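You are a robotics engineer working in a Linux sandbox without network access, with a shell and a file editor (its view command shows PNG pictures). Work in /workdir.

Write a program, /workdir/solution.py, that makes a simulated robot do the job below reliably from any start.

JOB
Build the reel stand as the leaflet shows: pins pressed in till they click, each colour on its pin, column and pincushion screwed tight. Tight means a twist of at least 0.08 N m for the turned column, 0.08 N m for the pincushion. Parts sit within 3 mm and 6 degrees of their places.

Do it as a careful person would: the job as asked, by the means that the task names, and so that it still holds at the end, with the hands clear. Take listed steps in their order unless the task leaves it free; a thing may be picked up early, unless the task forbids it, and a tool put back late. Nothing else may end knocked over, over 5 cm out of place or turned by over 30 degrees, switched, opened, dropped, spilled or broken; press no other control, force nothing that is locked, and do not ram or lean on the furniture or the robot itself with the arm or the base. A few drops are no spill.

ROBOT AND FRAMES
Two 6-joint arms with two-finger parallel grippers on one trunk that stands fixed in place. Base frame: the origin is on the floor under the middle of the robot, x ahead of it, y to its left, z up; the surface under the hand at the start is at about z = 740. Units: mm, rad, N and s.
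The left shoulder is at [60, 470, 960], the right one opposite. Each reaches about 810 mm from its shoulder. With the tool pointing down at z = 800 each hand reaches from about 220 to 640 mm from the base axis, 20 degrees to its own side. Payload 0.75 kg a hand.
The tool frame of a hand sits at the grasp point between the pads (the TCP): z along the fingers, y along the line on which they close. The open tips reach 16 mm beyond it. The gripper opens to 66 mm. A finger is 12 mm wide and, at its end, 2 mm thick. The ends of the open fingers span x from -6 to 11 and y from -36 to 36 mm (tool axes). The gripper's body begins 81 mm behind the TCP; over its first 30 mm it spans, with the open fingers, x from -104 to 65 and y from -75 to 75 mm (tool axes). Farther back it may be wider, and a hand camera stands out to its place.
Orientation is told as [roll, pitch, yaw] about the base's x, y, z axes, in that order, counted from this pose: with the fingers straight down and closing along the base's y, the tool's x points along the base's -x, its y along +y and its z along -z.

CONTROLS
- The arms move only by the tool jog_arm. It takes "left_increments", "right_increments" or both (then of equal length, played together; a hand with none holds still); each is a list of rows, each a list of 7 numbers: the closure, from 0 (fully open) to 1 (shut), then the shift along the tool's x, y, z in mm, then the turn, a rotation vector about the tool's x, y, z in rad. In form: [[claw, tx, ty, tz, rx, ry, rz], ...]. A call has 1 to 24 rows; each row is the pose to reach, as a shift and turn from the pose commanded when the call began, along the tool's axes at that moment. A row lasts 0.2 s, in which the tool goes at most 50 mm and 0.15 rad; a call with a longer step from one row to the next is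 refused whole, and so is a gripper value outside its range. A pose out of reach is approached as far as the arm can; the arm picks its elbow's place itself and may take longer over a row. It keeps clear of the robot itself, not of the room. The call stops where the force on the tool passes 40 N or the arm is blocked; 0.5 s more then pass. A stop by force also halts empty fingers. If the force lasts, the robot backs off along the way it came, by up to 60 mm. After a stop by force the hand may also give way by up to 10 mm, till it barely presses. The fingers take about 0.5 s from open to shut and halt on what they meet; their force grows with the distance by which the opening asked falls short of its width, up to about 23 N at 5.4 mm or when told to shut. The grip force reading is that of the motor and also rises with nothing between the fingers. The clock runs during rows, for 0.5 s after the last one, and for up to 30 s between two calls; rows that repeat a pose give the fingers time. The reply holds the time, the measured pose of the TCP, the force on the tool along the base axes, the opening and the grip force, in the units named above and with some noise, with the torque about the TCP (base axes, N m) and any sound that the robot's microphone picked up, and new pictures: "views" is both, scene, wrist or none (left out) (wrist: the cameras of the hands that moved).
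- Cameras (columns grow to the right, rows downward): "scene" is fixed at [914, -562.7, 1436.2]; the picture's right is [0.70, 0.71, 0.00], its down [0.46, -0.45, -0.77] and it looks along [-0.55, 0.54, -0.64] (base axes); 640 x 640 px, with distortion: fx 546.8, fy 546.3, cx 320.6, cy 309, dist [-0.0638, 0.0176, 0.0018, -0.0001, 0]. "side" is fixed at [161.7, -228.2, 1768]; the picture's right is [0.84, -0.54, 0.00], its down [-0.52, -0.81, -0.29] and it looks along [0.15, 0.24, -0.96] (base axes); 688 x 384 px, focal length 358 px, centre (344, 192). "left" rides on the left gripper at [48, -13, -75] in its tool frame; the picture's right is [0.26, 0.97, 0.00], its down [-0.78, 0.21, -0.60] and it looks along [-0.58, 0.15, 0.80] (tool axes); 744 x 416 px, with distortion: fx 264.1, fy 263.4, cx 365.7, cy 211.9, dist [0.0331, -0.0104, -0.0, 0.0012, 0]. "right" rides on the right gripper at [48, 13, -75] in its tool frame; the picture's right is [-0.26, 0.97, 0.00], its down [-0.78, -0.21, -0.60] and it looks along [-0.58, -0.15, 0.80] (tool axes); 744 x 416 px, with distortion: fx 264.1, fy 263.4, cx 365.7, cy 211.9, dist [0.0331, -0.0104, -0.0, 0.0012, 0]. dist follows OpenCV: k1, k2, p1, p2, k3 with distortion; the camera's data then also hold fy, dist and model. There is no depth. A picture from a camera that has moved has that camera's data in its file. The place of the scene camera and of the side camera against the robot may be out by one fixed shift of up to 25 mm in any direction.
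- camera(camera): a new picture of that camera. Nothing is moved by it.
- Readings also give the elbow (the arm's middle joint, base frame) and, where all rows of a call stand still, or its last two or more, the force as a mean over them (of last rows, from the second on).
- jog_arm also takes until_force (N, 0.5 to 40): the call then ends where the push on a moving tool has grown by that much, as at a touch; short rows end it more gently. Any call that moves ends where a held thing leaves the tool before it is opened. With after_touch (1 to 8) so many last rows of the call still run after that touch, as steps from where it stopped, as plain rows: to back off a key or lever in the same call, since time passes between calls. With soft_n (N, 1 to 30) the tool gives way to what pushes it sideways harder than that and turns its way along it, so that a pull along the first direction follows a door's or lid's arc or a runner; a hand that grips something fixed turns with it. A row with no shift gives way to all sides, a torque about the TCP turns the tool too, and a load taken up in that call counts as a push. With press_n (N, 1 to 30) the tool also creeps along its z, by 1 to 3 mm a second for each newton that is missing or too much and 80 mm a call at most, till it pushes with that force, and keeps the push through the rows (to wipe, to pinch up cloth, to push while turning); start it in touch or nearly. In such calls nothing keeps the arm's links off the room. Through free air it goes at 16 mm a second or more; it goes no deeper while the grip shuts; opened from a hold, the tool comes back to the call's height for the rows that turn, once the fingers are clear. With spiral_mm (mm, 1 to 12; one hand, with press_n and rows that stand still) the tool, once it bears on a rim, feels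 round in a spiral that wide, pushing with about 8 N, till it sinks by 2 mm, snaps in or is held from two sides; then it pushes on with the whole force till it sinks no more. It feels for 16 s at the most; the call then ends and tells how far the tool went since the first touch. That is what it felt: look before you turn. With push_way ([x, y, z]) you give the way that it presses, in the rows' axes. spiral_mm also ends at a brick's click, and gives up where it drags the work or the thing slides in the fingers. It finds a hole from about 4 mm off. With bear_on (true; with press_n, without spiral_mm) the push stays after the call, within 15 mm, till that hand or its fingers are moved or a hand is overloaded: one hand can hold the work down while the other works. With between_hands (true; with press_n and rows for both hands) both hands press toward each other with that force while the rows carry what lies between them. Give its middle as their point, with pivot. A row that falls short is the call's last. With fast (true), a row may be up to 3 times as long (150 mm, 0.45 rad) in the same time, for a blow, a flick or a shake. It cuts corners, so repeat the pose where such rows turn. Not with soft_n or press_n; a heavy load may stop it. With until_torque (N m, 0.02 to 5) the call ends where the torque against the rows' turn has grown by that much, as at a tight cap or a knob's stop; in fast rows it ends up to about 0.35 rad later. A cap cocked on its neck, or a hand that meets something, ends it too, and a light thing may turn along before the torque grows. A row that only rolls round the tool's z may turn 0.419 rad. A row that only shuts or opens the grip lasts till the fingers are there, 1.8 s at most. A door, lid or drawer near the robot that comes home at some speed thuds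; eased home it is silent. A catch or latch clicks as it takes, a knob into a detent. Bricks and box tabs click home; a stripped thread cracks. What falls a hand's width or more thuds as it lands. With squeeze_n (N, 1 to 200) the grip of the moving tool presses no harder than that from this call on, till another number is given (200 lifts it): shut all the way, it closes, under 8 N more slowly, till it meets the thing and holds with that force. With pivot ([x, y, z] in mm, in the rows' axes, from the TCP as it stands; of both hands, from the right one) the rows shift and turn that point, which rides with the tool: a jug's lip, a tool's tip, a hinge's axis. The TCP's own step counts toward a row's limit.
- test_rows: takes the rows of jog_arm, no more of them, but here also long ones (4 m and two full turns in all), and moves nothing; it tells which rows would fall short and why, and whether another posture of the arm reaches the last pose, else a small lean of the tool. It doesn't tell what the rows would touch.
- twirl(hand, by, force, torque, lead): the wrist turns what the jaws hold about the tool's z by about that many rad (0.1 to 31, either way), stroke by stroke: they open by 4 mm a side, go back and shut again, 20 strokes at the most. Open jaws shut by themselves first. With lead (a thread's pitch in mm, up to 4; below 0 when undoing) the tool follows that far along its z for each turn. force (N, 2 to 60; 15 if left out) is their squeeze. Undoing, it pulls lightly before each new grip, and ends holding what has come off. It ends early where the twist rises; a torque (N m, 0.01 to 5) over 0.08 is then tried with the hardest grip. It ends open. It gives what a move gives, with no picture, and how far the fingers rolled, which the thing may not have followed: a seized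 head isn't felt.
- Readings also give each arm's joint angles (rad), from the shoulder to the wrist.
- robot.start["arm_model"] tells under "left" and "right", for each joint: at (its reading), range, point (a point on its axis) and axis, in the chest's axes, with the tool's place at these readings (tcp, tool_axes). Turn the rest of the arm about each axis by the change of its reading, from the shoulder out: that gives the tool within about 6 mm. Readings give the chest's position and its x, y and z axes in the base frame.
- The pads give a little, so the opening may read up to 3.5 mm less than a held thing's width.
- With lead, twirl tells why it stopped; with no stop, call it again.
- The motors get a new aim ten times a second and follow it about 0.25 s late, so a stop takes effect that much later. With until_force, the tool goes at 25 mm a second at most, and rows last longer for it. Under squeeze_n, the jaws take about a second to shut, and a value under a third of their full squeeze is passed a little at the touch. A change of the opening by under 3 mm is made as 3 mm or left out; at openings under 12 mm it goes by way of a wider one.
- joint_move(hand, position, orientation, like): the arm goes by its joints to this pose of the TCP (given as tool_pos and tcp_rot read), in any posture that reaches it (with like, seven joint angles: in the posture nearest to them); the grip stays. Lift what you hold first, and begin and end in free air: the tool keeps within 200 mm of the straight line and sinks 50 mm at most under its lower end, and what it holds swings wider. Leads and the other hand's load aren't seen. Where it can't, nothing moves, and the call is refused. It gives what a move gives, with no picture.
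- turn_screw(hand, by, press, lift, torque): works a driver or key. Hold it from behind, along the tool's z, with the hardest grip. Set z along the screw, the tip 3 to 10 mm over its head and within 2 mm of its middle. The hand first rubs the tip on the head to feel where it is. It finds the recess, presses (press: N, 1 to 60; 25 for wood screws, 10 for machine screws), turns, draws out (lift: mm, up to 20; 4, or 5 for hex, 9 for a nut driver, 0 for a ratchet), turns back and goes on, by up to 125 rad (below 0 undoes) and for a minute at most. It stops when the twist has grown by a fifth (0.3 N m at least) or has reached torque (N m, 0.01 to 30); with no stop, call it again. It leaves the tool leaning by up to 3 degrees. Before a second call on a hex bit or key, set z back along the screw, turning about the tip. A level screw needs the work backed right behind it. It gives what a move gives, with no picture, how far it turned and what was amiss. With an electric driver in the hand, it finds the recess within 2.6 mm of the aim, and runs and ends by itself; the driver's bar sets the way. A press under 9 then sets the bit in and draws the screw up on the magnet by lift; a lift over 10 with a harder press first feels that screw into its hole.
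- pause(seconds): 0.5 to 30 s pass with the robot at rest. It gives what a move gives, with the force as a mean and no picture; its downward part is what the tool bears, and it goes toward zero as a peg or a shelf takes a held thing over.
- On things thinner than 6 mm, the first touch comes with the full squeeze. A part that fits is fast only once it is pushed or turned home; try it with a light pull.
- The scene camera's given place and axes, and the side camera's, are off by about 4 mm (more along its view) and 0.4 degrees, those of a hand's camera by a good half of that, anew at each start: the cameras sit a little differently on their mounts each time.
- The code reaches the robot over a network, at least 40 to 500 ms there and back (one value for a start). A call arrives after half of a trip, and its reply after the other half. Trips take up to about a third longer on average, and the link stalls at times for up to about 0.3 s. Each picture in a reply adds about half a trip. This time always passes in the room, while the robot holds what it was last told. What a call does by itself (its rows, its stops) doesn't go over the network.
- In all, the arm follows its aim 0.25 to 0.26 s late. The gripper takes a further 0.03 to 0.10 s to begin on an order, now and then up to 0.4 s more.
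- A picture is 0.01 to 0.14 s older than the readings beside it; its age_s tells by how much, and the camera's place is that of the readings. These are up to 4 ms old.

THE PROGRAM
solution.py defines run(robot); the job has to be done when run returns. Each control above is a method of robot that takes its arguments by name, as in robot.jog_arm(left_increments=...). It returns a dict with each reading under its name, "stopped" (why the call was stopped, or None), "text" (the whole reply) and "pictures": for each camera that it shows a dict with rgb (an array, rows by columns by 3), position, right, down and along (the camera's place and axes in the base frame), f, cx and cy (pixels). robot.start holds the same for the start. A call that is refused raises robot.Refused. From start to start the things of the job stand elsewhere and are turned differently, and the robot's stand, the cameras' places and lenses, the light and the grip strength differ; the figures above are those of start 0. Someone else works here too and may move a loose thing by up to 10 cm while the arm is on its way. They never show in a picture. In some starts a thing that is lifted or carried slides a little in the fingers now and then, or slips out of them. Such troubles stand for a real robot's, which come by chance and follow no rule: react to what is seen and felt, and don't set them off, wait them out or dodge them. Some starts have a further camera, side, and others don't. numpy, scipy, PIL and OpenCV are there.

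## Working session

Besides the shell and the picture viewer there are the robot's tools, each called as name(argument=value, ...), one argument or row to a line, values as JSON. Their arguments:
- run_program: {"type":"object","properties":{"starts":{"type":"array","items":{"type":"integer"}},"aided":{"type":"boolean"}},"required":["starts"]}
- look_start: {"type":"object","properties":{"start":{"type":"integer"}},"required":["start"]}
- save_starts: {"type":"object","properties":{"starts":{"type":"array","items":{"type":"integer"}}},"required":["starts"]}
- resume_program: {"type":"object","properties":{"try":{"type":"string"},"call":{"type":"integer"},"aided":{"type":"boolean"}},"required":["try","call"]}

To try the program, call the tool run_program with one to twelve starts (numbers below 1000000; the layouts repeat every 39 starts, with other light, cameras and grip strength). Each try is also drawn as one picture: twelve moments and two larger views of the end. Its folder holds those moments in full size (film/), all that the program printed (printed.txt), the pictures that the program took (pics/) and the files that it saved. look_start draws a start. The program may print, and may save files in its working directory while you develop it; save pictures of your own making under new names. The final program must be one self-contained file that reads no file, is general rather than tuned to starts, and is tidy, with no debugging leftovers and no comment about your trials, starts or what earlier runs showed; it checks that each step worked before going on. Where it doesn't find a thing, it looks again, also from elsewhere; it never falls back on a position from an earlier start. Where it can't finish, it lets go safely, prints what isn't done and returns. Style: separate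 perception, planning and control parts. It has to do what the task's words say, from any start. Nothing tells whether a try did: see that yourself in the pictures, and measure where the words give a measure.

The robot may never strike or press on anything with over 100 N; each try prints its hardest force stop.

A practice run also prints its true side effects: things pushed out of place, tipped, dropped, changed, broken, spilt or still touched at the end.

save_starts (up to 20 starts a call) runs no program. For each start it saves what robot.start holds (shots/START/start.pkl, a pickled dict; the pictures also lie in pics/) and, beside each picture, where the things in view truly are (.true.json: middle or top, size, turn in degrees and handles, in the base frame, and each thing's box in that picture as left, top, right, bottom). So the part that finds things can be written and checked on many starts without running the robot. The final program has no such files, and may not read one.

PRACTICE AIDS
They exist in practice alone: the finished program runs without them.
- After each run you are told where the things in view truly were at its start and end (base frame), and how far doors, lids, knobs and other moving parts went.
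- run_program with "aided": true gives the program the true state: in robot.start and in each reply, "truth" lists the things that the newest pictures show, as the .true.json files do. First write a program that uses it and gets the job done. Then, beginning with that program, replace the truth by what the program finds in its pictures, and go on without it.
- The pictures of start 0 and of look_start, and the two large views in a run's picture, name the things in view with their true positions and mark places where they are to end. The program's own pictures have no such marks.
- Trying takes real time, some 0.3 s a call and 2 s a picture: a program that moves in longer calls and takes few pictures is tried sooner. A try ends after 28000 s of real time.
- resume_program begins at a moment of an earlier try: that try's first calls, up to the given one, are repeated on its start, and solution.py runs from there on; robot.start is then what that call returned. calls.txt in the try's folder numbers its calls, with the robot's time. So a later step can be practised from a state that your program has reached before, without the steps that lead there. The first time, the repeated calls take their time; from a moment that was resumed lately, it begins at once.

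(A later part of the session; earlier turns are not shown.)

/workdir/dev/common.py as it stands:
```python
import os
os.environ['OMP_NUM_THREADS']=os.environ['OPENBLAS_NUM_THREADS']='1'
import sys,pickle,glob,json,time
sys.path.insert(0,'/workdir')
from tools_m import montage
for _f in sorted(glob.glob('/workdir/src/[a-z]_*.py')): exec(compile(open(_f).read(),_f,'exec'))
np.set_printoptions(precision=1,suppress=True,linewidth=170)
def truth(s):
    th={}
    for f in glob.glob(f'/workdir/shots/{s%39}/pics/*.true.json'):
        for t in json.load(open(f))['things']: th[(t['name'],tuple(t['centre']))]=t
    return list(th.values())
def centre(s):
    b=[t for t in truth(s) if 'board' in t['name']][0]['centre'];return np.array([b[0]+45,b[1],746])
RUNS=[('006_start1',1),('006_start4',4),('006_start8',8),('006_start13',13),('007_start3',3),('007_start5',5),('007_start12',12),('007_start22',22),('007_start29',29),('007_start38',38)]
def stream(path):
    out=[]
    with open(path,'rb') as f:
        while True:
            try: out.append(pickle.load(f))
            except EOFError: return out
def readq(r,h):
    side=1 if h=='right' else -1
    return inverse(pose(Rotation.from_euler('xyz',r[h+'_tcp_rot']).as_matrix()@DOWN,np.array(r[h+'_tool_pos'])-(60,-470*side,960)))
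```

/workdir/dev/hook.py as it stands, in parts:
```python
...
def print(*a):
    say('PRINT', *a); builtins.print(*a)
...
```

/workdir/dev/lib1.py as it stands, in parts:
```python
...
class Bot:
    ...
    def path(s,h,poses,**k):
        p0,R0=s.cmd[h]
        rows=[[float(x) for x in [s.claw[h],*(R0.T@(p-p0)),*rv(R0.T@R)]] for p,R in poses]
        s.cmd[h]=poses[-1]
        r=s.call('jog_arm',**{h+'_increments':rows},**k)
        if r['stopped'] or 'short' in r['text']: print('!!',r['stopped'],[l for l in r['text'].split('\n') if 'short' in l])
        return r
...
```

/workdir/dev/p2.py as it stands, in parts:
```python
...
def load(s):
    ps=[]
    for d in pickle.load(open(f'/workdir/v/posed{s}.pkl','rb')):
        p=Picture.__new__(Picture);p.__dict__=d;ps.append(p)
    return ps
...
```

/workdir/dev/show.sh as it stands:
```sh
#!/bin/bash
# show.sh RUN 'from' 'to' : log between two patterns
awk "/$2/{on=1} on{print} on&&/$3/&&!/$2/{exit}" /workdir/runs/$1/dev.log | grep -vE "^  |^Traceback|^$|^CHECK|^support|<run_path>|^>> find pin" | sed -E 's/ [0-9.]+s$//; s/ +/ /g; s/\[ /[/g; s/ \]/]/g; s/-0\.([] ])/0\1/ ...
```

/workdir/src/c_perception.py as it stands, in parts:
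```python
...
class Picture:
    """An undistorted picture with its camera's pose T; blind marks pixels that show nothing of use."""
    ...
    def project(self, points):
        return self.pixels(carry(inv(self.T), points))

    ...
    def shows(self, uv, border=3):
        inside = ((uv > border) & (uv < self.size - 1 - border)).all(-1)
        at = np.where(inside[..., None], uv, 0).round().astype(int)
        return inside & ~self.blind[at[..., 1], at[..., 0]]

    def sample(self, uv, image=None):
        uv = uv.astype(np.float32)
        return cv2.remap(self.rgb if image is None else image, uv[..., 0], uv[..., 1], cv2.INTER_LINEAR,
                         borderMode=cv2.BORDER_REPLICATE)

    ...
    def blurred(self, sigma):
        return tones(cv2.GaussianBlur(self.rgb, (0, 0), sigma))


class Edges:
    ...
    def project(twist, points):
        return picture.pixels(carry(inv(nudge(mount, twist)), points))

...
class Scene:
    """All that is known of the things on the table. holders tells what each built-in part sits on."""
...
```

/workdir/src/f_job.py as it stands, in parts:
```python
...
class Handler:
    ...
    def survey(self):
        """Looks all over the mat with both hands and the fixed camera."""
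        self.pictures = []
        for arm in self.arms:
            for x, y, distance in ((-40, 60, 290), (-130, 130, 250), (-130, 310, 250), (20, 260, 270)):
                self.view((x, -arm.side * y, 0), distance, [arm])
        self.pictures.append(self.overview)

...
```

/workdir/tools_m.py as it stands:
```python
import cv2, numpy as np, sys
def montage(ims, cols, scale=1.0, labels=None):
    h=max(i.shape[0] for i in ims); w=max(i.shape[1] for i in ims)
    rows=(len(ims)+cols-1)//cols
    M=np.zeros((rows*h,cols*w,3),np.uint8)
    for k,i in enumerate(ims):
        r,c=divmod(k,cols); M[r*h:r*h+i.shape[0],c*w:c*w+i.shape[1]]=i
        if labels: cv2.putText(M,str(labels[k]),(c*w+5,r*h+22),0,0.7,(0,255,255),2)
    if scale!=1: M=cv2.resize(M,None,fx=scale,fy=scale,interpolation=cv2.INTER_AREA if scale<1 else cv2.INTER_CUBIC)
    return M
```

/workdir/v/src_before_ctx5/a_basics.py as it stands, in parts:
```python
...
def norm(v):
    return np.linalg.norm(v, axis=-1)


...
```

```bash
cd /workdir; cat dev/x1.py | sed -n 1,53p; for r in 013_start12 013_start51 013_start90 013_start129; do echo "## $r"; grep -v "see \|^#.* err" runs/$r/dev.log | cut -c1-260 | head -24; done
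```

```text
def experiment(robot):
    variant = START() // 39
    b = Builder(robot); sc = b.scene
    sc.parts.remove(sc.thimble); sc.column.T = shift(55, -140); sc.column.cov = spread(1, .01)
    b.survey()
    checkpoint(b, 'survey')
    def tell(tag): say(tag, 'miss', b.miss(arm, seat()), 'tilt', np.degrees((arm.tool @ arm.in_hand)[:2, 2]), 'F', arm.reply.get(arm.name + '_mean force'), 'T', arm.reply[arm.name + '_ft_torque'], 'open', arm.opening, arm.reply[arm.name + '_grasp_force'])
    def truth(name): say('TRUE', [(t['centre'], t.get('tilt'), t.get('yaw')) for t in true_things(name)])
    def builtin(**k):
        arm.send([arm.aim] * 3, look=True, push_way=(arm.tool[:3, :3].T @ -UP).tolist(), **k); say(arm.reply['text'][:300])
    if variant == 3:
        part = sc.column; seat = lambda: sc.base.T @ shift(z=BASE_TOP)
        hop = plan_hop(part, 0, Place(seat(), STUD_TOP - BASE_TOP), [], b.arms, b.obstacles(part))
        arm = hop.arm; say('hop', arm.name, hop.cost, np.degrees(np.arcsin(-hop.put[2, 0])))
        b.pick(part, hop); b.line_up(arm, hop, seat); checkpoint(b, 'over'); tell('lined')
        for k in range(7):
            lag = b.lower(arm, 3); tell(f'lag {lag:.1f}')
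            if lag > 2.5: break
        arm.hold(look=True); b.see_load(arm); tell('seen'); truth('column'); checkpoint(b, 'on')
        for k in range(10):
            arm._read(robot.twirl(hand=arm.name, by=3.14, force=20, lead=1., torque=.12)); say(arm.reply['text']); tell('twirl')
            if 'twist' in arm.reply['text'] and k > 1: break
        return
    for pin, colour in ((sc.pins[0], 'red'), (sc.pins[1], 'green')):
        seat = lambda: sc.base.T @ shift(*socket_at(LARGE_REELS[colour]), PIN_SEAT)
        hop = plan_hop(pin, HOLDER_TOP, Place(seat(), BOSS_TOP - PIN_SEAT), [], b.arms, b.obstacles(pin))
        arm = hop.arm; say('hop', arm.name, hop.cost, np.degrees(np.arcsin(-hop.put[2, 0])))
        b.pick(pin, hop)
        for attempt in range(3):
            b.line_up(arm, hop, seat); tell('lined')
            for k in range(5):
                lag = b.lower(arm, 3.5); tell(f'lag {lag:.1f}')
                if lag > 2: break
            if b.miss(arm, seat())[2] < 6: break
        arm.hold(look=True); b.see_load(arm); tell('seen'); truth('reel pin'); checkpoint(b, 'in_' + colour)
        arm.wanted = arm.q
        if variant == 0:
            for F in (8, 12, 16, 20, 24): arm.push(-UP * F); tell(f'F{F}')
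        if variant == 1:
            builtin(press_n=20, spiral_mm=3); tell('spiral'); arm.aim = arm.aim_for(arm.q) 
            arm.set_posture(arm.q)
        if variant < 2: arm.wanted = arm.q; arm.push(np.zeros(3), look=True); b.see_load(arm); tell('seen'); truth('reel pin')
        b.let_go(arm); pin.T = seat() @ shift(z=1.5); sc.see(arm, {pin: spread(1, .03)}); say('pin', (inv(seat()) @ pin.T)[:3, 2:].T); truth('reel pin')
        checkpoint(b, 'free_' + colour)
        top = lambda h: pose(hop.put[:3, :3], carry(pin.T, (0, 0, 57)) + UP * h) @ shift(-4.5, 0, -16)
        arm.glide(top(15)); arm.hold(0., squeeze_n=200)
        for k in range(2): arm.approach(top(3), 13 * UP, look=True); sc.see(arm, {pin: spread(.5, .01)})
        def tell2(tag): say(tag, 'tip', (arm.tool - top(0))[:3, 3], 'F', arm.reply.get(arm.name + '_mean force'))
        b.lower(arm, 5); tell2('touch'); arm.wanted = arm.q
        for F in (8, 12, 16, 20, 24, 28, 32, 36):
            arm.push(-UP * F); tell2(f'F{F}')
            if 'click' in arm.reply['text'] or (arm.tool - top(0))[2, 3] < -8: break
        arm.push(np.zeros(3)); arm.glide(top(20), look=True); sc.see(arm, {pin: spread(1, .03)}); say('pin', (inv(seat()) @ pin.T)[:3, 2:].T); truth('reel pin')
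## 013_start12
CHECKPOINT survey call 11
hop left 2.0660405406732845 5.002032522624271
lined miss [ 0.94 -1.93 11.56] tilt [-0.16  0.16] F None T [0.02, 0.02, -0.03] open 4.8 32.3
lag 1.6 miss [ 0.82 -1.57  9.79] tilt [-0.21  0.25] F None T [0.2, 0.07, -0.02] open 4.8 32.1
lag 5.0 miss [ 1.15 -2.07  9.68] tilt [-0.31  0.39] F None T [0.18, 0.08, 0.03] open 4.8 32.0
lined miss [-1.39  1.12 10.24] tilt [ 0.19 -0.1 ] F None T [0.02, -0.02, -0.02] open 4.8 32.3
lag 1.1 miss [-1.36  1.1   9.31] tilt [ 0.19 -0.12] F None T [0.16, 0.1, 0.0] open 4.8 32.2
lag 4.5 miss [-1.26  1.    9.21] tilt [ 0.19 -0.12] F None T [0.15, 0.06, 0.0] open 4.8 32.3
lined miss [ 0.26  0.2  11.47] tilt [ 0.12 -0.04] F None T [0.04, 0.02, -0.06] open 4.8 32.6
lag 1.3 miss [ 0.25 -0.04  9.47] tilt [0.09 0.02] F None T [0.11, 0.01, -0.02] open 4.8 31.8
lag 4.6 miss [ 0.48 -0.26  9.29] tilt [0.04 0.11] F None T [0.2, 0.07, -0.01] open 4.8 32.0
seen miss [ 1.1  -1.82  9.87] tilt [-0.54  1.06] F [-0.9, 1.36, 8.85] T [0.21, 0.06, -0.03] open 4.8 31.5
TRUE [([493.0, 275.0, 774.0], 0, -90.0), ([493.0, 220.0, 774.0], 0, -90.0), ([493.0, 165.0, 774.0], 0, -90.0), ([400.0, 2.0, 800.0], 2, -106.0)]
CHECKPOINT in_red call 40
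F8 miss [ 1.24 -2.09 10.46] tilt [-0.59  1.17] F [1.81, -2.28, 8.11] T [0.05, 0.05, -0.02] open 4.8 32.5
F12 miss [ 0.9  -1.62  9.87] tilt [-0.54  1.06] F [0.2, 0.63, 9.08] T [-0.07, -0.09, -0.03] open 4.8 31.2
F16 miss [ 0.94 -1.62  9.74] tilt [-0.49  1.23] F [3.06, -3.36, 14.55] T [0.06, -0.03, 0.01] open 4.8 32.3
F20 miss [ 0.27 -0.74  9.17] tilt [-0.52  1.08] F [2.48, -1.7, 17.22] T [-0.09, -0.09, -0.04] open 4.8 31.6
F24 miss [-4.44  7.59 -2.87] tilt [ 0.77 -0.75] F [0.16, 1.46, 16.85] T [0.05, -0.05, 0.0] open 4.8 32.3
seen miss [-4.9   7.71 -2.8 ] tilt [ 1.78 -3.06] F [2.37, -2.92, 0.59] T [0.04, 0.0, 0.01] open 4.8 31.6
TRUE [([493.0, 275.0, 774.0], 0, -90.0), ([493.0, 220.0, 774.0], 0, -90.0), ([493.0, 165.0, 774.0], 0, -90.0), ([390.0, 18.0, 794.0], 41, -115.0)]
pin [[-0.    0.    1.  ]
 [-0.14  0.53  1.46]]
TRUE [([493.0, 275.0, 774.0], 0, -90.0), ([493.0, 220.0, 774.0], 0, -90.0), ([493.0, 165.0, 774.0], 0, -90.0), ([432.0, 128.0, 749.0], 90, -108.0)]
## 013_start51
CHECKPOINT survey call 11
hop left 2.0658749198182145 4.999327728189952
lined miss [ 0.79  1.08 11.45] tilt [ 0.09 -0.32] F None T [0.02, 0.0, -0.06] open 4.7 25.2
lag 0.5 miss [1.18 0.84 8.74] tilt [ 0.07 -0.27] F None T [0.1, 0.03, -0.01] open 4.7 25.0
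lag 3.0 miss [ 1.91 -0.92  7.67] tilt [-0.14  0.17] F None T [0.22, 0.0, 0.0] open 4.7 24.6
lined miss [-0.05 -0.91 12.78] tilt [-0.03  0.27] F None T [0.05, -0.01, -0.04] open 4.7 24.9
lag 1.2 miss [-0.11 -1.42  9.38] tilt [-0.04  0.41] F None T [0.08, 0.05, 0.0] open 4.7 24.5
lag 4.0 miss [ 0.17 -1.58  8.67] tilt [-0.17  0.45] F None T [0.14, 0.11, 0.01] open 4.7 25.2
lined miss [ 1.21 -0.94 12.59] tilt [-0.19 -0.03] F None T [0.03, 0.0, -0.05] open 4.7 25.5
lag 0.9 miss [ 0.52 -0.52  9.08] tilt [-0.12  0.09] F None T [0.06, 0.01, -0.01] open 4.7 24.8
lag 5.3 miss [ 0.89 -1.17 10.02] tilt [-0.24  0.25] F None T [0.15, 0.07, -0.02] open 4.7 25.4
seen miss [ 0.54 -0.04  8.99] tilt [-0.3  -0.16] F [-1.66, 2.66, 7.35] T [0.14, 0.08, 0.0] open 4.7 25.2
TRUE [([493.0, 275.0, 774.0], 0, -90.0), ([493.0, 220.0, 774.0], 0, -90.0), ([493.0, 165.0, 774.0], 0, -90.0), ([398.0, 4.0, 800.0], 2, -105.0)]
CHECKPOINT in_red call 42
#43 jog_arm stopped in row 3 (left hand): it sank and bears again, or is held from two sides; the commanded pose is now the measured one ['the left tool went since the first touch: [-0.5, -0.2, -16.1]', 'stopped in row 3 (left hand): it sank and bears again, o
Traceback (most recent call last):
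  File "solution.py", line 1519, in run
    try: (globals().get('experiment') or _run)(PROXY)
         ~~~~~~~~~~~~~~~~~~~~~~~~~~~~~~~~~~~~~^^^^^^^
  File "solution.py", line 1566, in experiment
    builtin(press_n=20, spiral_mm=3); tell('spiral'); arm.aim = arm.aim_for(arm.q)
    ~~~~~~~^^^^^^^^^^^^^^^^^^^^^^^^^
  File "solution.py", line 1536, in builtin
    arm.send([arm.aim] * 3, look=True, push_way=(arm.tool[:3, :3].T @ -UP).tolist(), **k); say(arm.reply['text'][:300])
## 013_start90
CHECKPOINT survey call 11
hop left 2.0659510554733753 5.000761389505744
lined miss [-0.76 -0.47 11.08] tilt [ 0.14 -0.1 ] F None T [0.04, 0.0, -0.02] open 4.7 28.1
lag 1.3 miss [-0.01 -1.11  9.53] tilt [-0.02  0.13] F None T [0.0, 0.05, -0.03] open 4.7 28.2
lag 4.7 miss [ 0.07 -1.22  9.43] tilt [-0.    0.14] F None T [0.16, 0.12, -0.04] open 4.7 28.0
lined miss [ 0.47  0.14 10.94] tilt [-0.07 -0.15] F None T [0.06, -0.04, -0.04] open 4.7 27.9
lag 1.3 miss [ 0.79 -0.38  9.48] tilt [-0.12  0.17] F None T [0.11, 0.05, 0.0] open 4.7 28.1
lag 4.7 miss [ 1.2  -1.    9.43] tilt [-0.2   0.27] F None T [0.18, 0.1, -0.01] open 4.7 27.9
lined miss [ 0.77 -0.77 11.64] tilt [-0.16  0.01] F None T [0.02, 0.07, -0.03] open 4.7 27.9
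lag 1.7 miss [ 0.65 -0.74  9.89] tilt [-0.17  0.02] F None T [0.12, 0.09, 0.02] open 4.7 27.7
lag 5.2 miss [ 0.77 -1.01  9.88] tilt [-0.23  0.12] F None T [0.19, 0.08, 0.01] open 4.7 27.5
seen miss [ 0.4  -0.4   9.34] tilt [-0.29  0.27] F [-2.56, 3.68, 8.05] T [0.16, 0.1, 0.01] open 4.7 28.2
TRUE [([493.0, 275.0, 774.0], 0, -90.0), ([493.0, 220.0, 774.0], 0, -90.0), ([493.0, 165.0, 774.0], 0, -90.0), ([399.0, 4.0, 800.0], 2, -105.0)]
CHECKPOINT in_red call 40
pin [[0.   0.   1.  ]
 [0.4  0.05 1.52]]
TRUE [([493.0, 275.0, 774.0], 0, -90.0), ([493.0, 220.0, 774.0], 0, -90.0), ([493.0, 165.0, 774.0], 0, -90.0), ([392.0, 73.0, 749.0], 90, 117.0)]
CHECKPOINT free_red call 43
touch tip [-0.06  0.02 -2.02] F None
F8 tip [-2.41  3.38 -7.43] F [0.27, -0.38, 1.0]
F12 tip [ -5.73   7.53 -16.9 ] F [-2.53, 3.52, 0.85]
pin [[-0.04 -0.    1.  ]
 [-0.11 -0.34  1.36]]
TRUE [([493.0, 275.0, 774.0], 0, -90.0), ([493.0, 220.0, 774.0], 0, -90.0), ([493.0, 165.0, 774.0], 0, -90.0), ([392.0, 73.0, 749.0], 90, 117.0)]
## 013_start129
CHECKPOINT survey call 11
hop right 2.1003054800824796 9.99126659777986
CHECKPOINT over call 21
lined miss [ 0.44  0.18 16.34] tilt [-0.   -0.03] F None T [-0.04, 0.07, -0.06] open 23.4 32.9
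lag -0.4 miss [ 0.19 -0.61 12.1 ] tilt [-0.2  -0.06] F None T [0.11, -0.02, -0.01] open 23.4 32.6
lag -0.5 miss [-0.6  -1.53  9.05] tilt [0.11 0.13] F None T [0.06, 0.02, -0.01] open 23.4 33.0
lag -0.9 miss [-0.64 -0.93  5.6 ] tilt [0.08 0.13] F None T [-0.13, 0.14, -0.02] open 23.4 33.3
lag 2.8 miss [-0.48 -0.86  6.27] tilt [0.07 0.1 ] F None T [-0.14, 0.16, -0.04] open 23.4 32.4
seen miss [-0.16 -0.62  5.7 ] tilt [0.13 0.11] F [-3.12, -3.7, 6.84] T [-0.12, 0.14, 0.01] open 23.4 33.2
TRUE [([443.0, -40.0, 828.0], 0, -75.0)]
CHECKPOINT on call 26
#27 twirl the twist at the wrist rose to the torque asked for ['fingers rolled: 1.169', 'strokes: 2', 'stopped: the twist at the wrist rose to the torque asked for']
time: 104.7
left_tool_pos: [318.3, 432.6, 1001.3]
left_tcp_rot: [0.0, -0.004, 0.007]
left_contact_force: [-0.1, -0.5, -0.4]
left_mean force: [0.15, 0.08, 0.22]
left_ft_torque: [0.02, 0.04, -0.04]
left_opening: 65.9
left_grasp_force: 0.0
left_joint angles: [0.145, -0.304, 0.0, 2.087, 0.0, 1.356, 0.152]
left_elbow: [26.7, 475.1, 1263.9]
right_tool_pos: [445.5, -45.2, 819.7]
right_tcp_rot: [0.005, -0.119, 0.77]
```

```bash
cd /workdir && cat > dev/jumps.py <<'E'
exec(open('/workdir/dev/common.py').read())
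for run in sorted(glob.glob('runs/'+sys.argv[1])):
    try: cs=stream(run+'/calls.pkl')
    except Exception as e: print(run,'-'); continue
    known=[]; out=[]; tools=[]
    for n,name,k,r in cs:
        tools.append([np.array(r[h+'_tool_pos']) for h in ('left','right') if h+'_tool_pos' in r])
        t=r.get('truth')
        if not t: continue
        t=t['things'] if isinstance(t,dict) else t
        for x in t:
            c=np.array(x['centre']); same=[y for y in known if y[0]==x['name']]
            if same and min(norm(y[1]-c) for y in same)<6: continue
            many={'reel pin':4,'large reel':4,'small reel':3}.get(x['name'],1)
            near=min([norm(p-c) for ts in tools[-3:] for p in ts] or [999])
            if len(same)>=many and near>75: out.append(f"#{n} {x['name']} {c} t{x.get('tilt')} near{near:.0f}")
            known.append((x['name'],c))
    print(run[5:],len(cs),'; '.join(out[:5]))
E
python dev/jumps.py '01[3-7]_*'; python - <<'E'
import json
for t in json.load(open('/workdir/shots/0/pics/000_scene.true.json'))['things']: print(t['name'],t['centre'],t.get('size'))
E
```

```text
013_start12 94 #48 reel pin [423. 101. 749.] t90 near105; #49 reel pin [432. 128. 749.] t90 near131
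013_start129 30 
013_start51 43 
013_start90 100 #42 reel pin [392.  73. 749.] t90 near91
014_start12 130 
014_start51 130 
014_start90 130 
015_start0 217 #182 reel pin [539. -51. 791.] t0 near89; #191 stand foot [495. -96. 760.] t0 near77; #216 large reel [310. 146. 767.] t0 near369; #216 large reel [303. 293. 764.] t11 near274; #216 large reel [397. 159. 767.] t0 near335
015_start4 29 
015_start51 1237 
015_start64 898 
016_start21 171 
016_start39 70 
016_start4 268 #246 large reel [386.   6. 767.] t0 near78
016_start47 105 
016_start59 78 
016_start64 90 
016_start8 162 #133 large reel [430. 275. 767.] t0 near99
017_start2 462 
017_start23 326 
017_start42 102 
017_start47 355 
017_start51 120 
017_start56 359 #341 turned column [ 492. -199.  831.] t6 near77; #341 stand foot [ 492. -192.  767.] t6 near140; #348 stand foot [ 491. -192.  773.] t8 near132
017_start59 117 
017_start65 275 
large reel [309.0, 161.0, 767.0] [34.0, 34.0, 42.0]
large reel [301.0, 302.0, 765.0] [34.0, 34.0, 42.0]
large reel [395.0, 175.0, 767.0] [34.0, 34.0, 42.0]
large reel [507.0, 265.0, 767.0] [34.0, 34.0, 42.0]
small reel [306.0, -334.0, 760.0] [23.0, 23.0, 28.0]
small reel [438.0, -345.0, 760.0] [23.0, 23.0, 28.0]
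small reel [324.0, -229.0, 760.0] [23.0, 23.0, 28.0]
upper tier [326.0, -454.0, 765.0] [102.0, 102.0, 38.0]
silver thimble [506.0, -259.0, 757.0] [18.0, 18.0, 22.0]
reel pin [543.0, 225.0, 774.0] [6.0, 6.0, 57.0]
reel pin [543.0, 170.0, 774.0] [6.0, 6.0, 57.0]
reel pin [543.0, 115.0, 774.0] [6.0, 6.0, 57.0]
reel pin [543.0, 60.0, 774.0] [6.0, 6.0, 57.0]
turned column [548.0, -230.0, 807.0] [26.0, 26.0, 123.0]
pincushion [344.0, -21.0, 766.0] [48.0, 48.0, 40.0]
stand parts board [448.0, -90.0, 749.0] [760.0, 320.0, 18.0]
```

```bash
cd /workdir && dev/show.sh 017_start23 '= green reel' '= blue reel' | sed -n 12,40p | cut -c1-170; dev/show.sh 017_start23 '= yellow reel' 'END' | sed -n 12,40p | cut -c1-170;  for r in 017_start23 017_start47 017_start56 017_start65; do echo $r; grep -o "twist[-0-9.]*" runs/$r/dev.log | sed 's/twist//' | tr '\n' ' '; echo; done
```

```text
#229 see l q0.99 n291 tool[-0.1 0.2 0.1] base[-0.7 -0.5] | green reel q0.98 n229 d[0 0 0.1] [0.1 0.1 -0.2] z-0.1 err[-0.5 -0.1 -0.1] tilt 0/0 yaw -0/-29
#230 see l q0.97 n227 tool[-0.2 -0.1 -0.1] base[-0.7 -0.5] | green reel q0.96 n165 d[-0.1 0.2 0.2] [0 -0.6 0] z-0.3 err[-0.4 0.7 -0.3] tilt 1/1 yaw 1/-38
#231 t671 l err[0 0.2 0.1] F[1 -1 -3] open30.4
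#232 t673 l err[-1.2 1.2 -1.6] F[-1 1 -2] open30.4
#232 see l q0.90 n241 tool[0.2 0.1 0] base[-0.7 -0.5] | green reel q0.86 n178 d[-0.3 0.1 0.3] [0 -0.2 0] z40.0 err[-0.4 0.3 0] tilt 1/1 yaw 0/-39
>> plan_put cost 0.5 pitch 29 arc 0
#234 t681 l err[-0.7 1.6 -3.1] F[-4 4 0] open30.4
#234 see l q0.79 n394 tool[1.1 1.3 0.1] base[-1. -0.4] | green reel q0.78 n206 d[0.4 0 0.1] [0 0.5 0] z86.0 err[0.5 -0.5 0] tilt 1/0 yaw -120/-158
#235 t684 l err[-0.8 0.9 0.2] F[2 -1 1] open30.4
#235 see l q0.75 n401 tool[0.5 -0.3 0.2] base[-1. -0.3] | green reel q0.72 n206 d[0 0 -0.1] [0 -0.1 0] z76.7 err[0.7 -0.8 -0.3] tilt 0/1 yaw -119/-158
>> line_up miss[-0.24 0.41 51.54] offset[0 0]
#236 t686 l err[-1.1 -0.2 -1.] F[0 -1 1] open30.4
#237 t687 l err[-0.5 -0.5 -0.4] F[2 -2 1] open30.4
#238 jog_arm !!! None pop
#238 t689 l err[-0.7 0.5 -3.] F[-3 3 0] open30.4
#239 jog_arm !!! None snap
#239 t691 l err[0.5 0.2 0.1] F[0 0 1] open30.4
#240 t694 l err[0.5 -0.3 -1.2] F[1 -2 2] open30.4
#241 t696 l err[0.1 0.2 0.2] F[0 -1 1] open30.4
#242 jog_arm !!! None pop
#242 t698 l err[-0.1 1. -1.8] F[-2 2 2] open30.4
#243 t700 l err[0.1 0.7 -0.5] F[0 0 1] open30.4
#244 t702 l err[0.2 1. 0.3] F[-5 4 5] open30.4
#245 t704 l err[1. -0.1 3.3] F[0 0 5] open30.4
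>> sink green reel miss[0.72 0.54 0.64] entry 48.1
#247 t708 l err[1. -0.7 0.7] F[6 -4 -2] open47.6
#247 see l q0.89 n337 tool[-0.5 0.1 0.6] base[-1.2 -0.6] | green reel q0.94 n169 d[1. -0.6 1.1] [0.3 0.3 0] z26.2 err[-0.1 0 0.2] tilt 0/0 yaw -120/-158
========== blue reel t708 cpu51
#310 t871 l err[-1.1 -0.5 -2.2] F[0 -1 -3] open33.0
#310 see l q0.71 n283 tool[0.5 0 -0.1] base[-0.3 -1.7] | yellow reel q0.60 n210 d[-0.2 0.1 0.3] [-0.1 0 0] z38.1 err[-0.8 -0.3 -0.7] tilt 16/16 yaw 177/-138
>> plan_put cost 0.6 pitch 33 arc 0
#312 t880 l err[-0.2 2.7 -0.2] F[-1 3 1] open33.0
#312 see l q0.79 n294 tool[0.5 0.3 0.8] base[-0.8 -0.8] | yellow reel q0.77 n203 d[0.5 0 0.1] [0.1 0.6 -0.1] z89.4 err[0.6 -0.4 -0.6] tilt 1/1 yaw -45/-2
#313 t882 l err[-0.4 0.5 0.7] F[1 0 1] open33.0
#313 see l q0.80 n307 tool[0.1 -0.2 0.1] base[-0.9 -0.5] | yellow reel q0.80 n204 d[0 0 0] [-0.1 0 0] z77.0 err[0.7 -0.3 0] tilt 0/1 yaw -45/-1
>> line_up miss[-0.14 0.01 51.93] offset[0 0]
#314 t884 l err[-0.8 0.3 -2.] F[0 0 1] open33.0
#315 jog_arm !!! None pop
#315 t886 l err[-1. 1.1 -2.1] F[-2 4 0] open32.8
#316 t888 l err[-0.3 0.6 -2.4] F[-1 3 1] open32.8
#317 t890 l err[-0.2 0.3 -1.7] F[-1 1 1] open32.8
#318 t893 l err[-0.6 0.4 -1.7] F[-2 1 0] open32.8
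#319 t895 l err[0.1 0 0.3] F[0 -1 1] open32.8
#320 t897 l err[-0.3 1. 0.4] F[0 0 1] open32.8
#321 t899 l err[0.1 0.7 1.7] F[-2 4 4] open32.8
#322 t900 l err[0.7 -1. 4.7] F[-1 3 5] open32.8
>> sink yellow reel miss[0.32 0.46 0.95] entry 48.1
#324 t905 l err[0.4 -1. 3.2] F[4 -7 -2] open47.8
#324 see l q0.91 n336 tool[-0.3 0.2 0.1] base[-0.3 -0.6] | yellow reel q0.90 n182 d[-0.5 -1.1 0.4] [0.6 0.5 0] z25.5 err[0.6 -0.6 -0.5] tilt 1/0 yaw -45/-2
#326 t912 l err[-1.5 -0.1 2.5] F[3 -1 0] open47.8
END cpu 60.866095589 t 911.7
017_start23

017_start47

017_start56
   
017_start65
```

```bash
cd /workdir && cp -r src v/src_before_ctx6 && ls runs/*/survey.pkl && cat dev/s2.py; python - <<'E'
exec(open('/workdir/dev/common.py').read())
for s in range(39):
    O=centre(s); o=[]
    for t in truth(s):
        if 'thimble' in t['name'] or 'tier' in t['name'] or 'column' in t['name'] or t.get('tilt',0)>3: o.append(f"{t['name'][-7:]} {(t['centre']-O).astype(int)} t{t['tilt']}")
    print(s,O[:2],'; '.join(sorted(set(o))))
E
```

```text
runs/010_start0/survey.pkl
runs/010_start12/survey.pkl
runs/015_start0/survey.pkl
runs/015_start4/survey.pkl
runs/015_start51/survey.pkl
runs/015_start64/survey.pkl
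runs/016_start21/survey.pkl
runs/016_start39/survey.pkl
runs/016_start4/survey.pkl
runs/016_start47/survey.pkl
runs/016_start59/survey.pkl
runs/016_start64/survey.pkl
runs/016_start8/survey.pkl
runs/017_start2/survey.pkl
runs/017_start23/survey.pkl
runs/017_start42/survey.pkl
runs/017_start47/survey.pkl
runs/017_start51/survey.pkl
runs/017_start56/survey.pkl
runs/017_start59/survey.pkl
runs/017_start65/survey.pkl
exec(open('/workdir/dev/replay.py').read())
out=[]
for run,at in (('013_start12',(432-443,128+40,3)),('013_start90',(392-443,73+40,3))):
    L=[]
    for n in sees(run):
        if n<43 or (n<49 and '12' in run[-2:]): continue
        sc,a,free=load_see(run,n); p=Picture(a.reply['pictures'][a.name]); p.hide_fingers(a.calibration.mount,a.opening); p.T=a.calibration.predict(a.q)[0]
        uv=p.project(np.array(at,float))
        if p.shows(uv,40): L.append((norm(p.eye-at),n,p,uv))
    for d,n,p,uv in sorted(L,key=lambda e:e[0])[:3]:
        u,v=uv.astype(int); im=cv2.getRectSubPix(p.rgb,(150,150),(float(u),float(v)))
        out.append(cv2.resize(np.clip(im*1.4,0,255).astype(np.uint8)[...,::-1],None,fx=4,fy=4,interpolation=cv2.INTER_CUBIC)); print(run,n,d)
while len(out)<6: out.append(out[0]*0)
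cv2.imwrite('/workdir/v/a.png',np.vstack([np.hstack(out[:3]),np.hstack(out[3:6])]))
0 [493. -90.]  column [  55 -140   61] t0; er tier [-167 -364   19] t0; ge reel [-192  392   19] t15; thimble [  13 -169   11] t0
1 [493. -90.]  column [  55 -140   61] t0; er tier [ -94 -378   19] t0; thimble [-179  160   11] t0
2 [ 493. -190.]  column [  55 -140   61] t0; er tier [-107 -369   19] t0; ll reel [ 129 -192   10] t17; thimble [-184  -58   11] t0
3 [493. -90.]  column [  55 -140   61] t0; er tier [-131 -323   19] t0; ll reel [-220 -313   10] t17; ll reel [-228  -64    5] t90; thimble [-178  110   11] t0
4 [543. -90.]  column [  55 -140   61] t0; er tier [-172 -342   19] t0; ge reel [-220  215   18] t13; thimble [ -30 -151   11] t0
5 [493. -90.]  column [  55 -140   61] t0; er tier [ -59 -253   19] t0; ge reel [-100  388   19] t19; ll reel [-219 -252   10] t17; thimble [-229  -88    3] t90
6 [493. -90.]  column [  55 -140   61] t0; er tier [  89 -324   19] t0; ge reel [ -9 390  19] t17; ge reel [-218  365   18] t15; thimble [  5 194  11] t0
7 [493. -90.]  column [  55 -140   61] t0; er tier [ -90 -390   18] t6; ge reel [ 13 388  19] t19; ll reel [-225  -97    5] t90; thimble [-116  214   11] t0
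8 [493.  10.]  column [  55 -140   61] t0; er tier [  89 -324   19] t0; ll reel [-225 -202    5] t90; thimble [   6 -181   11] t0
9 [493. -90.]  column [  55 -140   61] t0; er tier [  -4 -310   19] t0; ge reel [-43 398  18] t11; thimble [ -60 -118   11] t0
10 [493. -90.]  column [  55 -140   61] t0; er tier [  28 -328   19] t0; ge reel [-135  398   18] t12; ge reel [-222    8   18] t12; thimble [-218  -92    5] t0
11 [493. -90.]  column [  55 -140   61] t0; er tier [  -4 -319   19] t0; thimble [ -64 -185   11] t0
12 [443. -40.]  column [  55 -140   61] t0; er tier [ 101 -308   19] t0; ge reel [-157  393   18] t15; thimble [-174  157   11] t0
13 [ 493. -140.]  column [  55 -140   61] t0; er tier [ -38 -262   19] t0; ge reel [-213  326   19] t19; thimble [  -2 -111   11] t0
14 [493. -90.]  column [  55 -140   61] t0; er tier [ -19 -277   19] t0; thimble [-105  180   11] t0
15 [493. -90.]  column [  55 -140   61] t0; er tier [  59 -332   19] t0; ge reel [-221  -10   18] t12; thimble [ -52 -138   11] t0
16 [493. -90.]  column [  55 -140   61] t0; er tier [  14 -357   19] t0; ll reel [ 138 -298    5] t90; thimble [-186 -121   11] t0
17 [ 493. -190.]  column [  55 -140   61] t0; er tier [ -46 -264   19] t0; ge reel [-215  224   19] t17; thimble [ 130 -158    3] t90
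18 [ 493. -140.]  column [  55 -140   61] t0; er tier [   6 -299   19] t0; ge reel [-218  245   18] t13; ll reel [ 135 -111    5] t90; thimble [-162 -163   11] t0
19 [ 493. -140.]  column [  55 -140   61] t0; er tier [  29 -360   19] t0; ge reel [-220   75   18] t13; thimble [-196 -100   11] t0
20 [ 443. -140.]  column [  55 -140   61] t0; er tier [  45 -355   19] t0; thimble [  8 141  11] t0
21 [ 443. -190.]  column [  55 -140   61] t0; er tier [  42 -230   19] t0; ge reel [-223  291   18] t12; thimble [-148 -153   11] t0
22 [493.  10.]  column [  55 -140   61] t0; er tier [  53 -247   19] t0; ge reel [-222  258   18] t11; thimble [-177 -170   11] t0
23 [493. -40.]  column [  55 -140   61] t0; er tier [-165 -389   18] t6; ge reel [-214  250   19] t17; thimble [ -66 -158   11] t0
24 [493. -40.]  column [  55 -140   61] t0; er tier [ -43 -358   19] t0; ge reel [-222   18   18] t13; thimble [ -86 -179   11] t0
25 [543. -90.]  column [  55 -140   61] t0; er tier [ -18 -271   19] t0; thimble [-166   16   11] t0
26 [543. -90.]  column [  55 -140   61] t0; er tier [-147 -259   19] t0; ll reel [ -77 -400    5] t90; thimble [-195  -59   11] t0
27 [ 493. -190.]  column [  55 -140   61] t0; er tier [   5 -321   19] t0; thimble [-10 117  11] t0
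28 [493. -90.]  column [  55 -140   61] t0; er tier [ -12 -265   19] t0; ge reel [-205  390   19] t18; ll reel [-228 -189    5] t90; thimble [ -11 -115   11] t0
29 [493. -40.]  column [  55 -140   61] t0; er tier [  12 -339   19] t0; thimble [-194   99   11] t0
30 [543. -90.]  column [  55 -140   61] t0; er tier [  60 -252   19] t0; ge reel [-217    8   18] t15; ge reel [-219  208   18] t13; thimble [ -25 -118   11] t0
31 [543. -90.]  column [  55 -140   61] t0; er tier [  94 -257   19] t0; thimble [ -10 -138   11] t0
32 [493. -90.]  column [  55 -140   61] t0; er tier [ 121 -284   18] t6; ge reel [-222  166   18] t12; thimble [-162   -3   11] t0
33 [543. -90.]  column [  55 -140   61] t0; er tier [  75 -270   19] t0; ge reel [-215  133   19] t17; thimble [-166   63   11] t0
34 [493.  10.]  column [  55 -140   61] t0; er tier [  99 -233   19] t0; thimble [-144 -154   11] t0
35 [493.  10.]  column [  55 -140   61] t0; er tier [  61 -342   19] t0; thimble [ -27 -187   11] t0
36 [493. -90.]  column [  55 -140   61] t0; er tier [  -5 -273   19] t0; thimble [-101 -131   11] t0
37 [493. -90.]  column [  55 -140   61] t0; er tier [  45 -340   19] t0; ge reel [-213  207   19] t20; thimble [-167  -98   11] t0
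38 [493. -40.]  column [  55 -140   61] t0; er tier [ -31 -210   19] t0; ge reel [-213  259   19] t19; ll reel [-226 -314    5] t90; thimble [-223  -58    2] t90
```

```bash
cd /workdir && cat > dev/sv.py <<'E'
exec(open('/workdir/dev/common.py').read())
SURVEYS=[os.path.basename(os.path.dirname(f)) for f in sorted(glob.glob('/workdir/runs/01[5-9]*/survey.pkl')+glob.glob('/workdir/runs/0[2-9]*/survey.pkl'))]
def survey_of(run):
    out=[]
    for d in pickle.load(open(f'/workdir/runs/{run}/survey.pkl','rb')):
        p=Picture.__new__(Picture); p.__dict__.update(d); p.rgb=p.rgb.astype(np.float32); p.smooth=p.blurred(.7); out.append(p)
    return out
def start_of(run): return int(run.split('start')[1])
def true_name(part): return 'reel pin' if part.name.startswith('pin ') else ('large reel' if part.radius > 15 else 'small reel') if 'reel' in part.name else part.name
def true_of(run,part):
    s=start_of(run); ts=[t for t in truth(s) if true_name(part) in t['name']]
    t=min(ts,key=lambda t:norm(t['centre']-centre(s)-(part.middle if part.T is not None else 0))); return t['centre']-centre(s),t['tilt'],t['yaw']
E
cat > dev/sv1.py <<'E'
exec(open('/workdir/dev/sv.py').read())
rows=[]
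for run in SURVEYS[2::2]:
    P=survey_of(run); sc=Scene(); c=true_of(run,sc.thimble)[0]; row=[]
    for p in sorted([p for p in P if p.shows(p.project(c),8)],key=lambda p:-p.f/norm(p.eye-c))[:6]:
        u,v=p.project(c); s=p.f/norm(p.eye-c); im=p.sample(np.dstack(np.meshgrid(np.linspace(-30,30,150)*s+u,np.linspace(-30,30,150)*s+v)))
        im=np.clip(im*1.1,0,255).astype(np.uint8)[...,::-1].copy(); cv2.putText(im,f'{s:.2f}',(2,12),0,.4,(0,255,0)); row.append(im)
    while len(row)<6: row.append(row[0]*0)
    cv2.putText(row[0],run,(2,145),0,.4,(0,255,0)); rows.append(np.hstack(row))
if len(rows)%2: rows.append(rows[0]*0)
cv2.imwrite('v/a.png',np.hstack([np.vstack(rows[::2]),np.vstack(rows[1::2])]))
E
python dev/sv1.py
```

```text
(no output)
```

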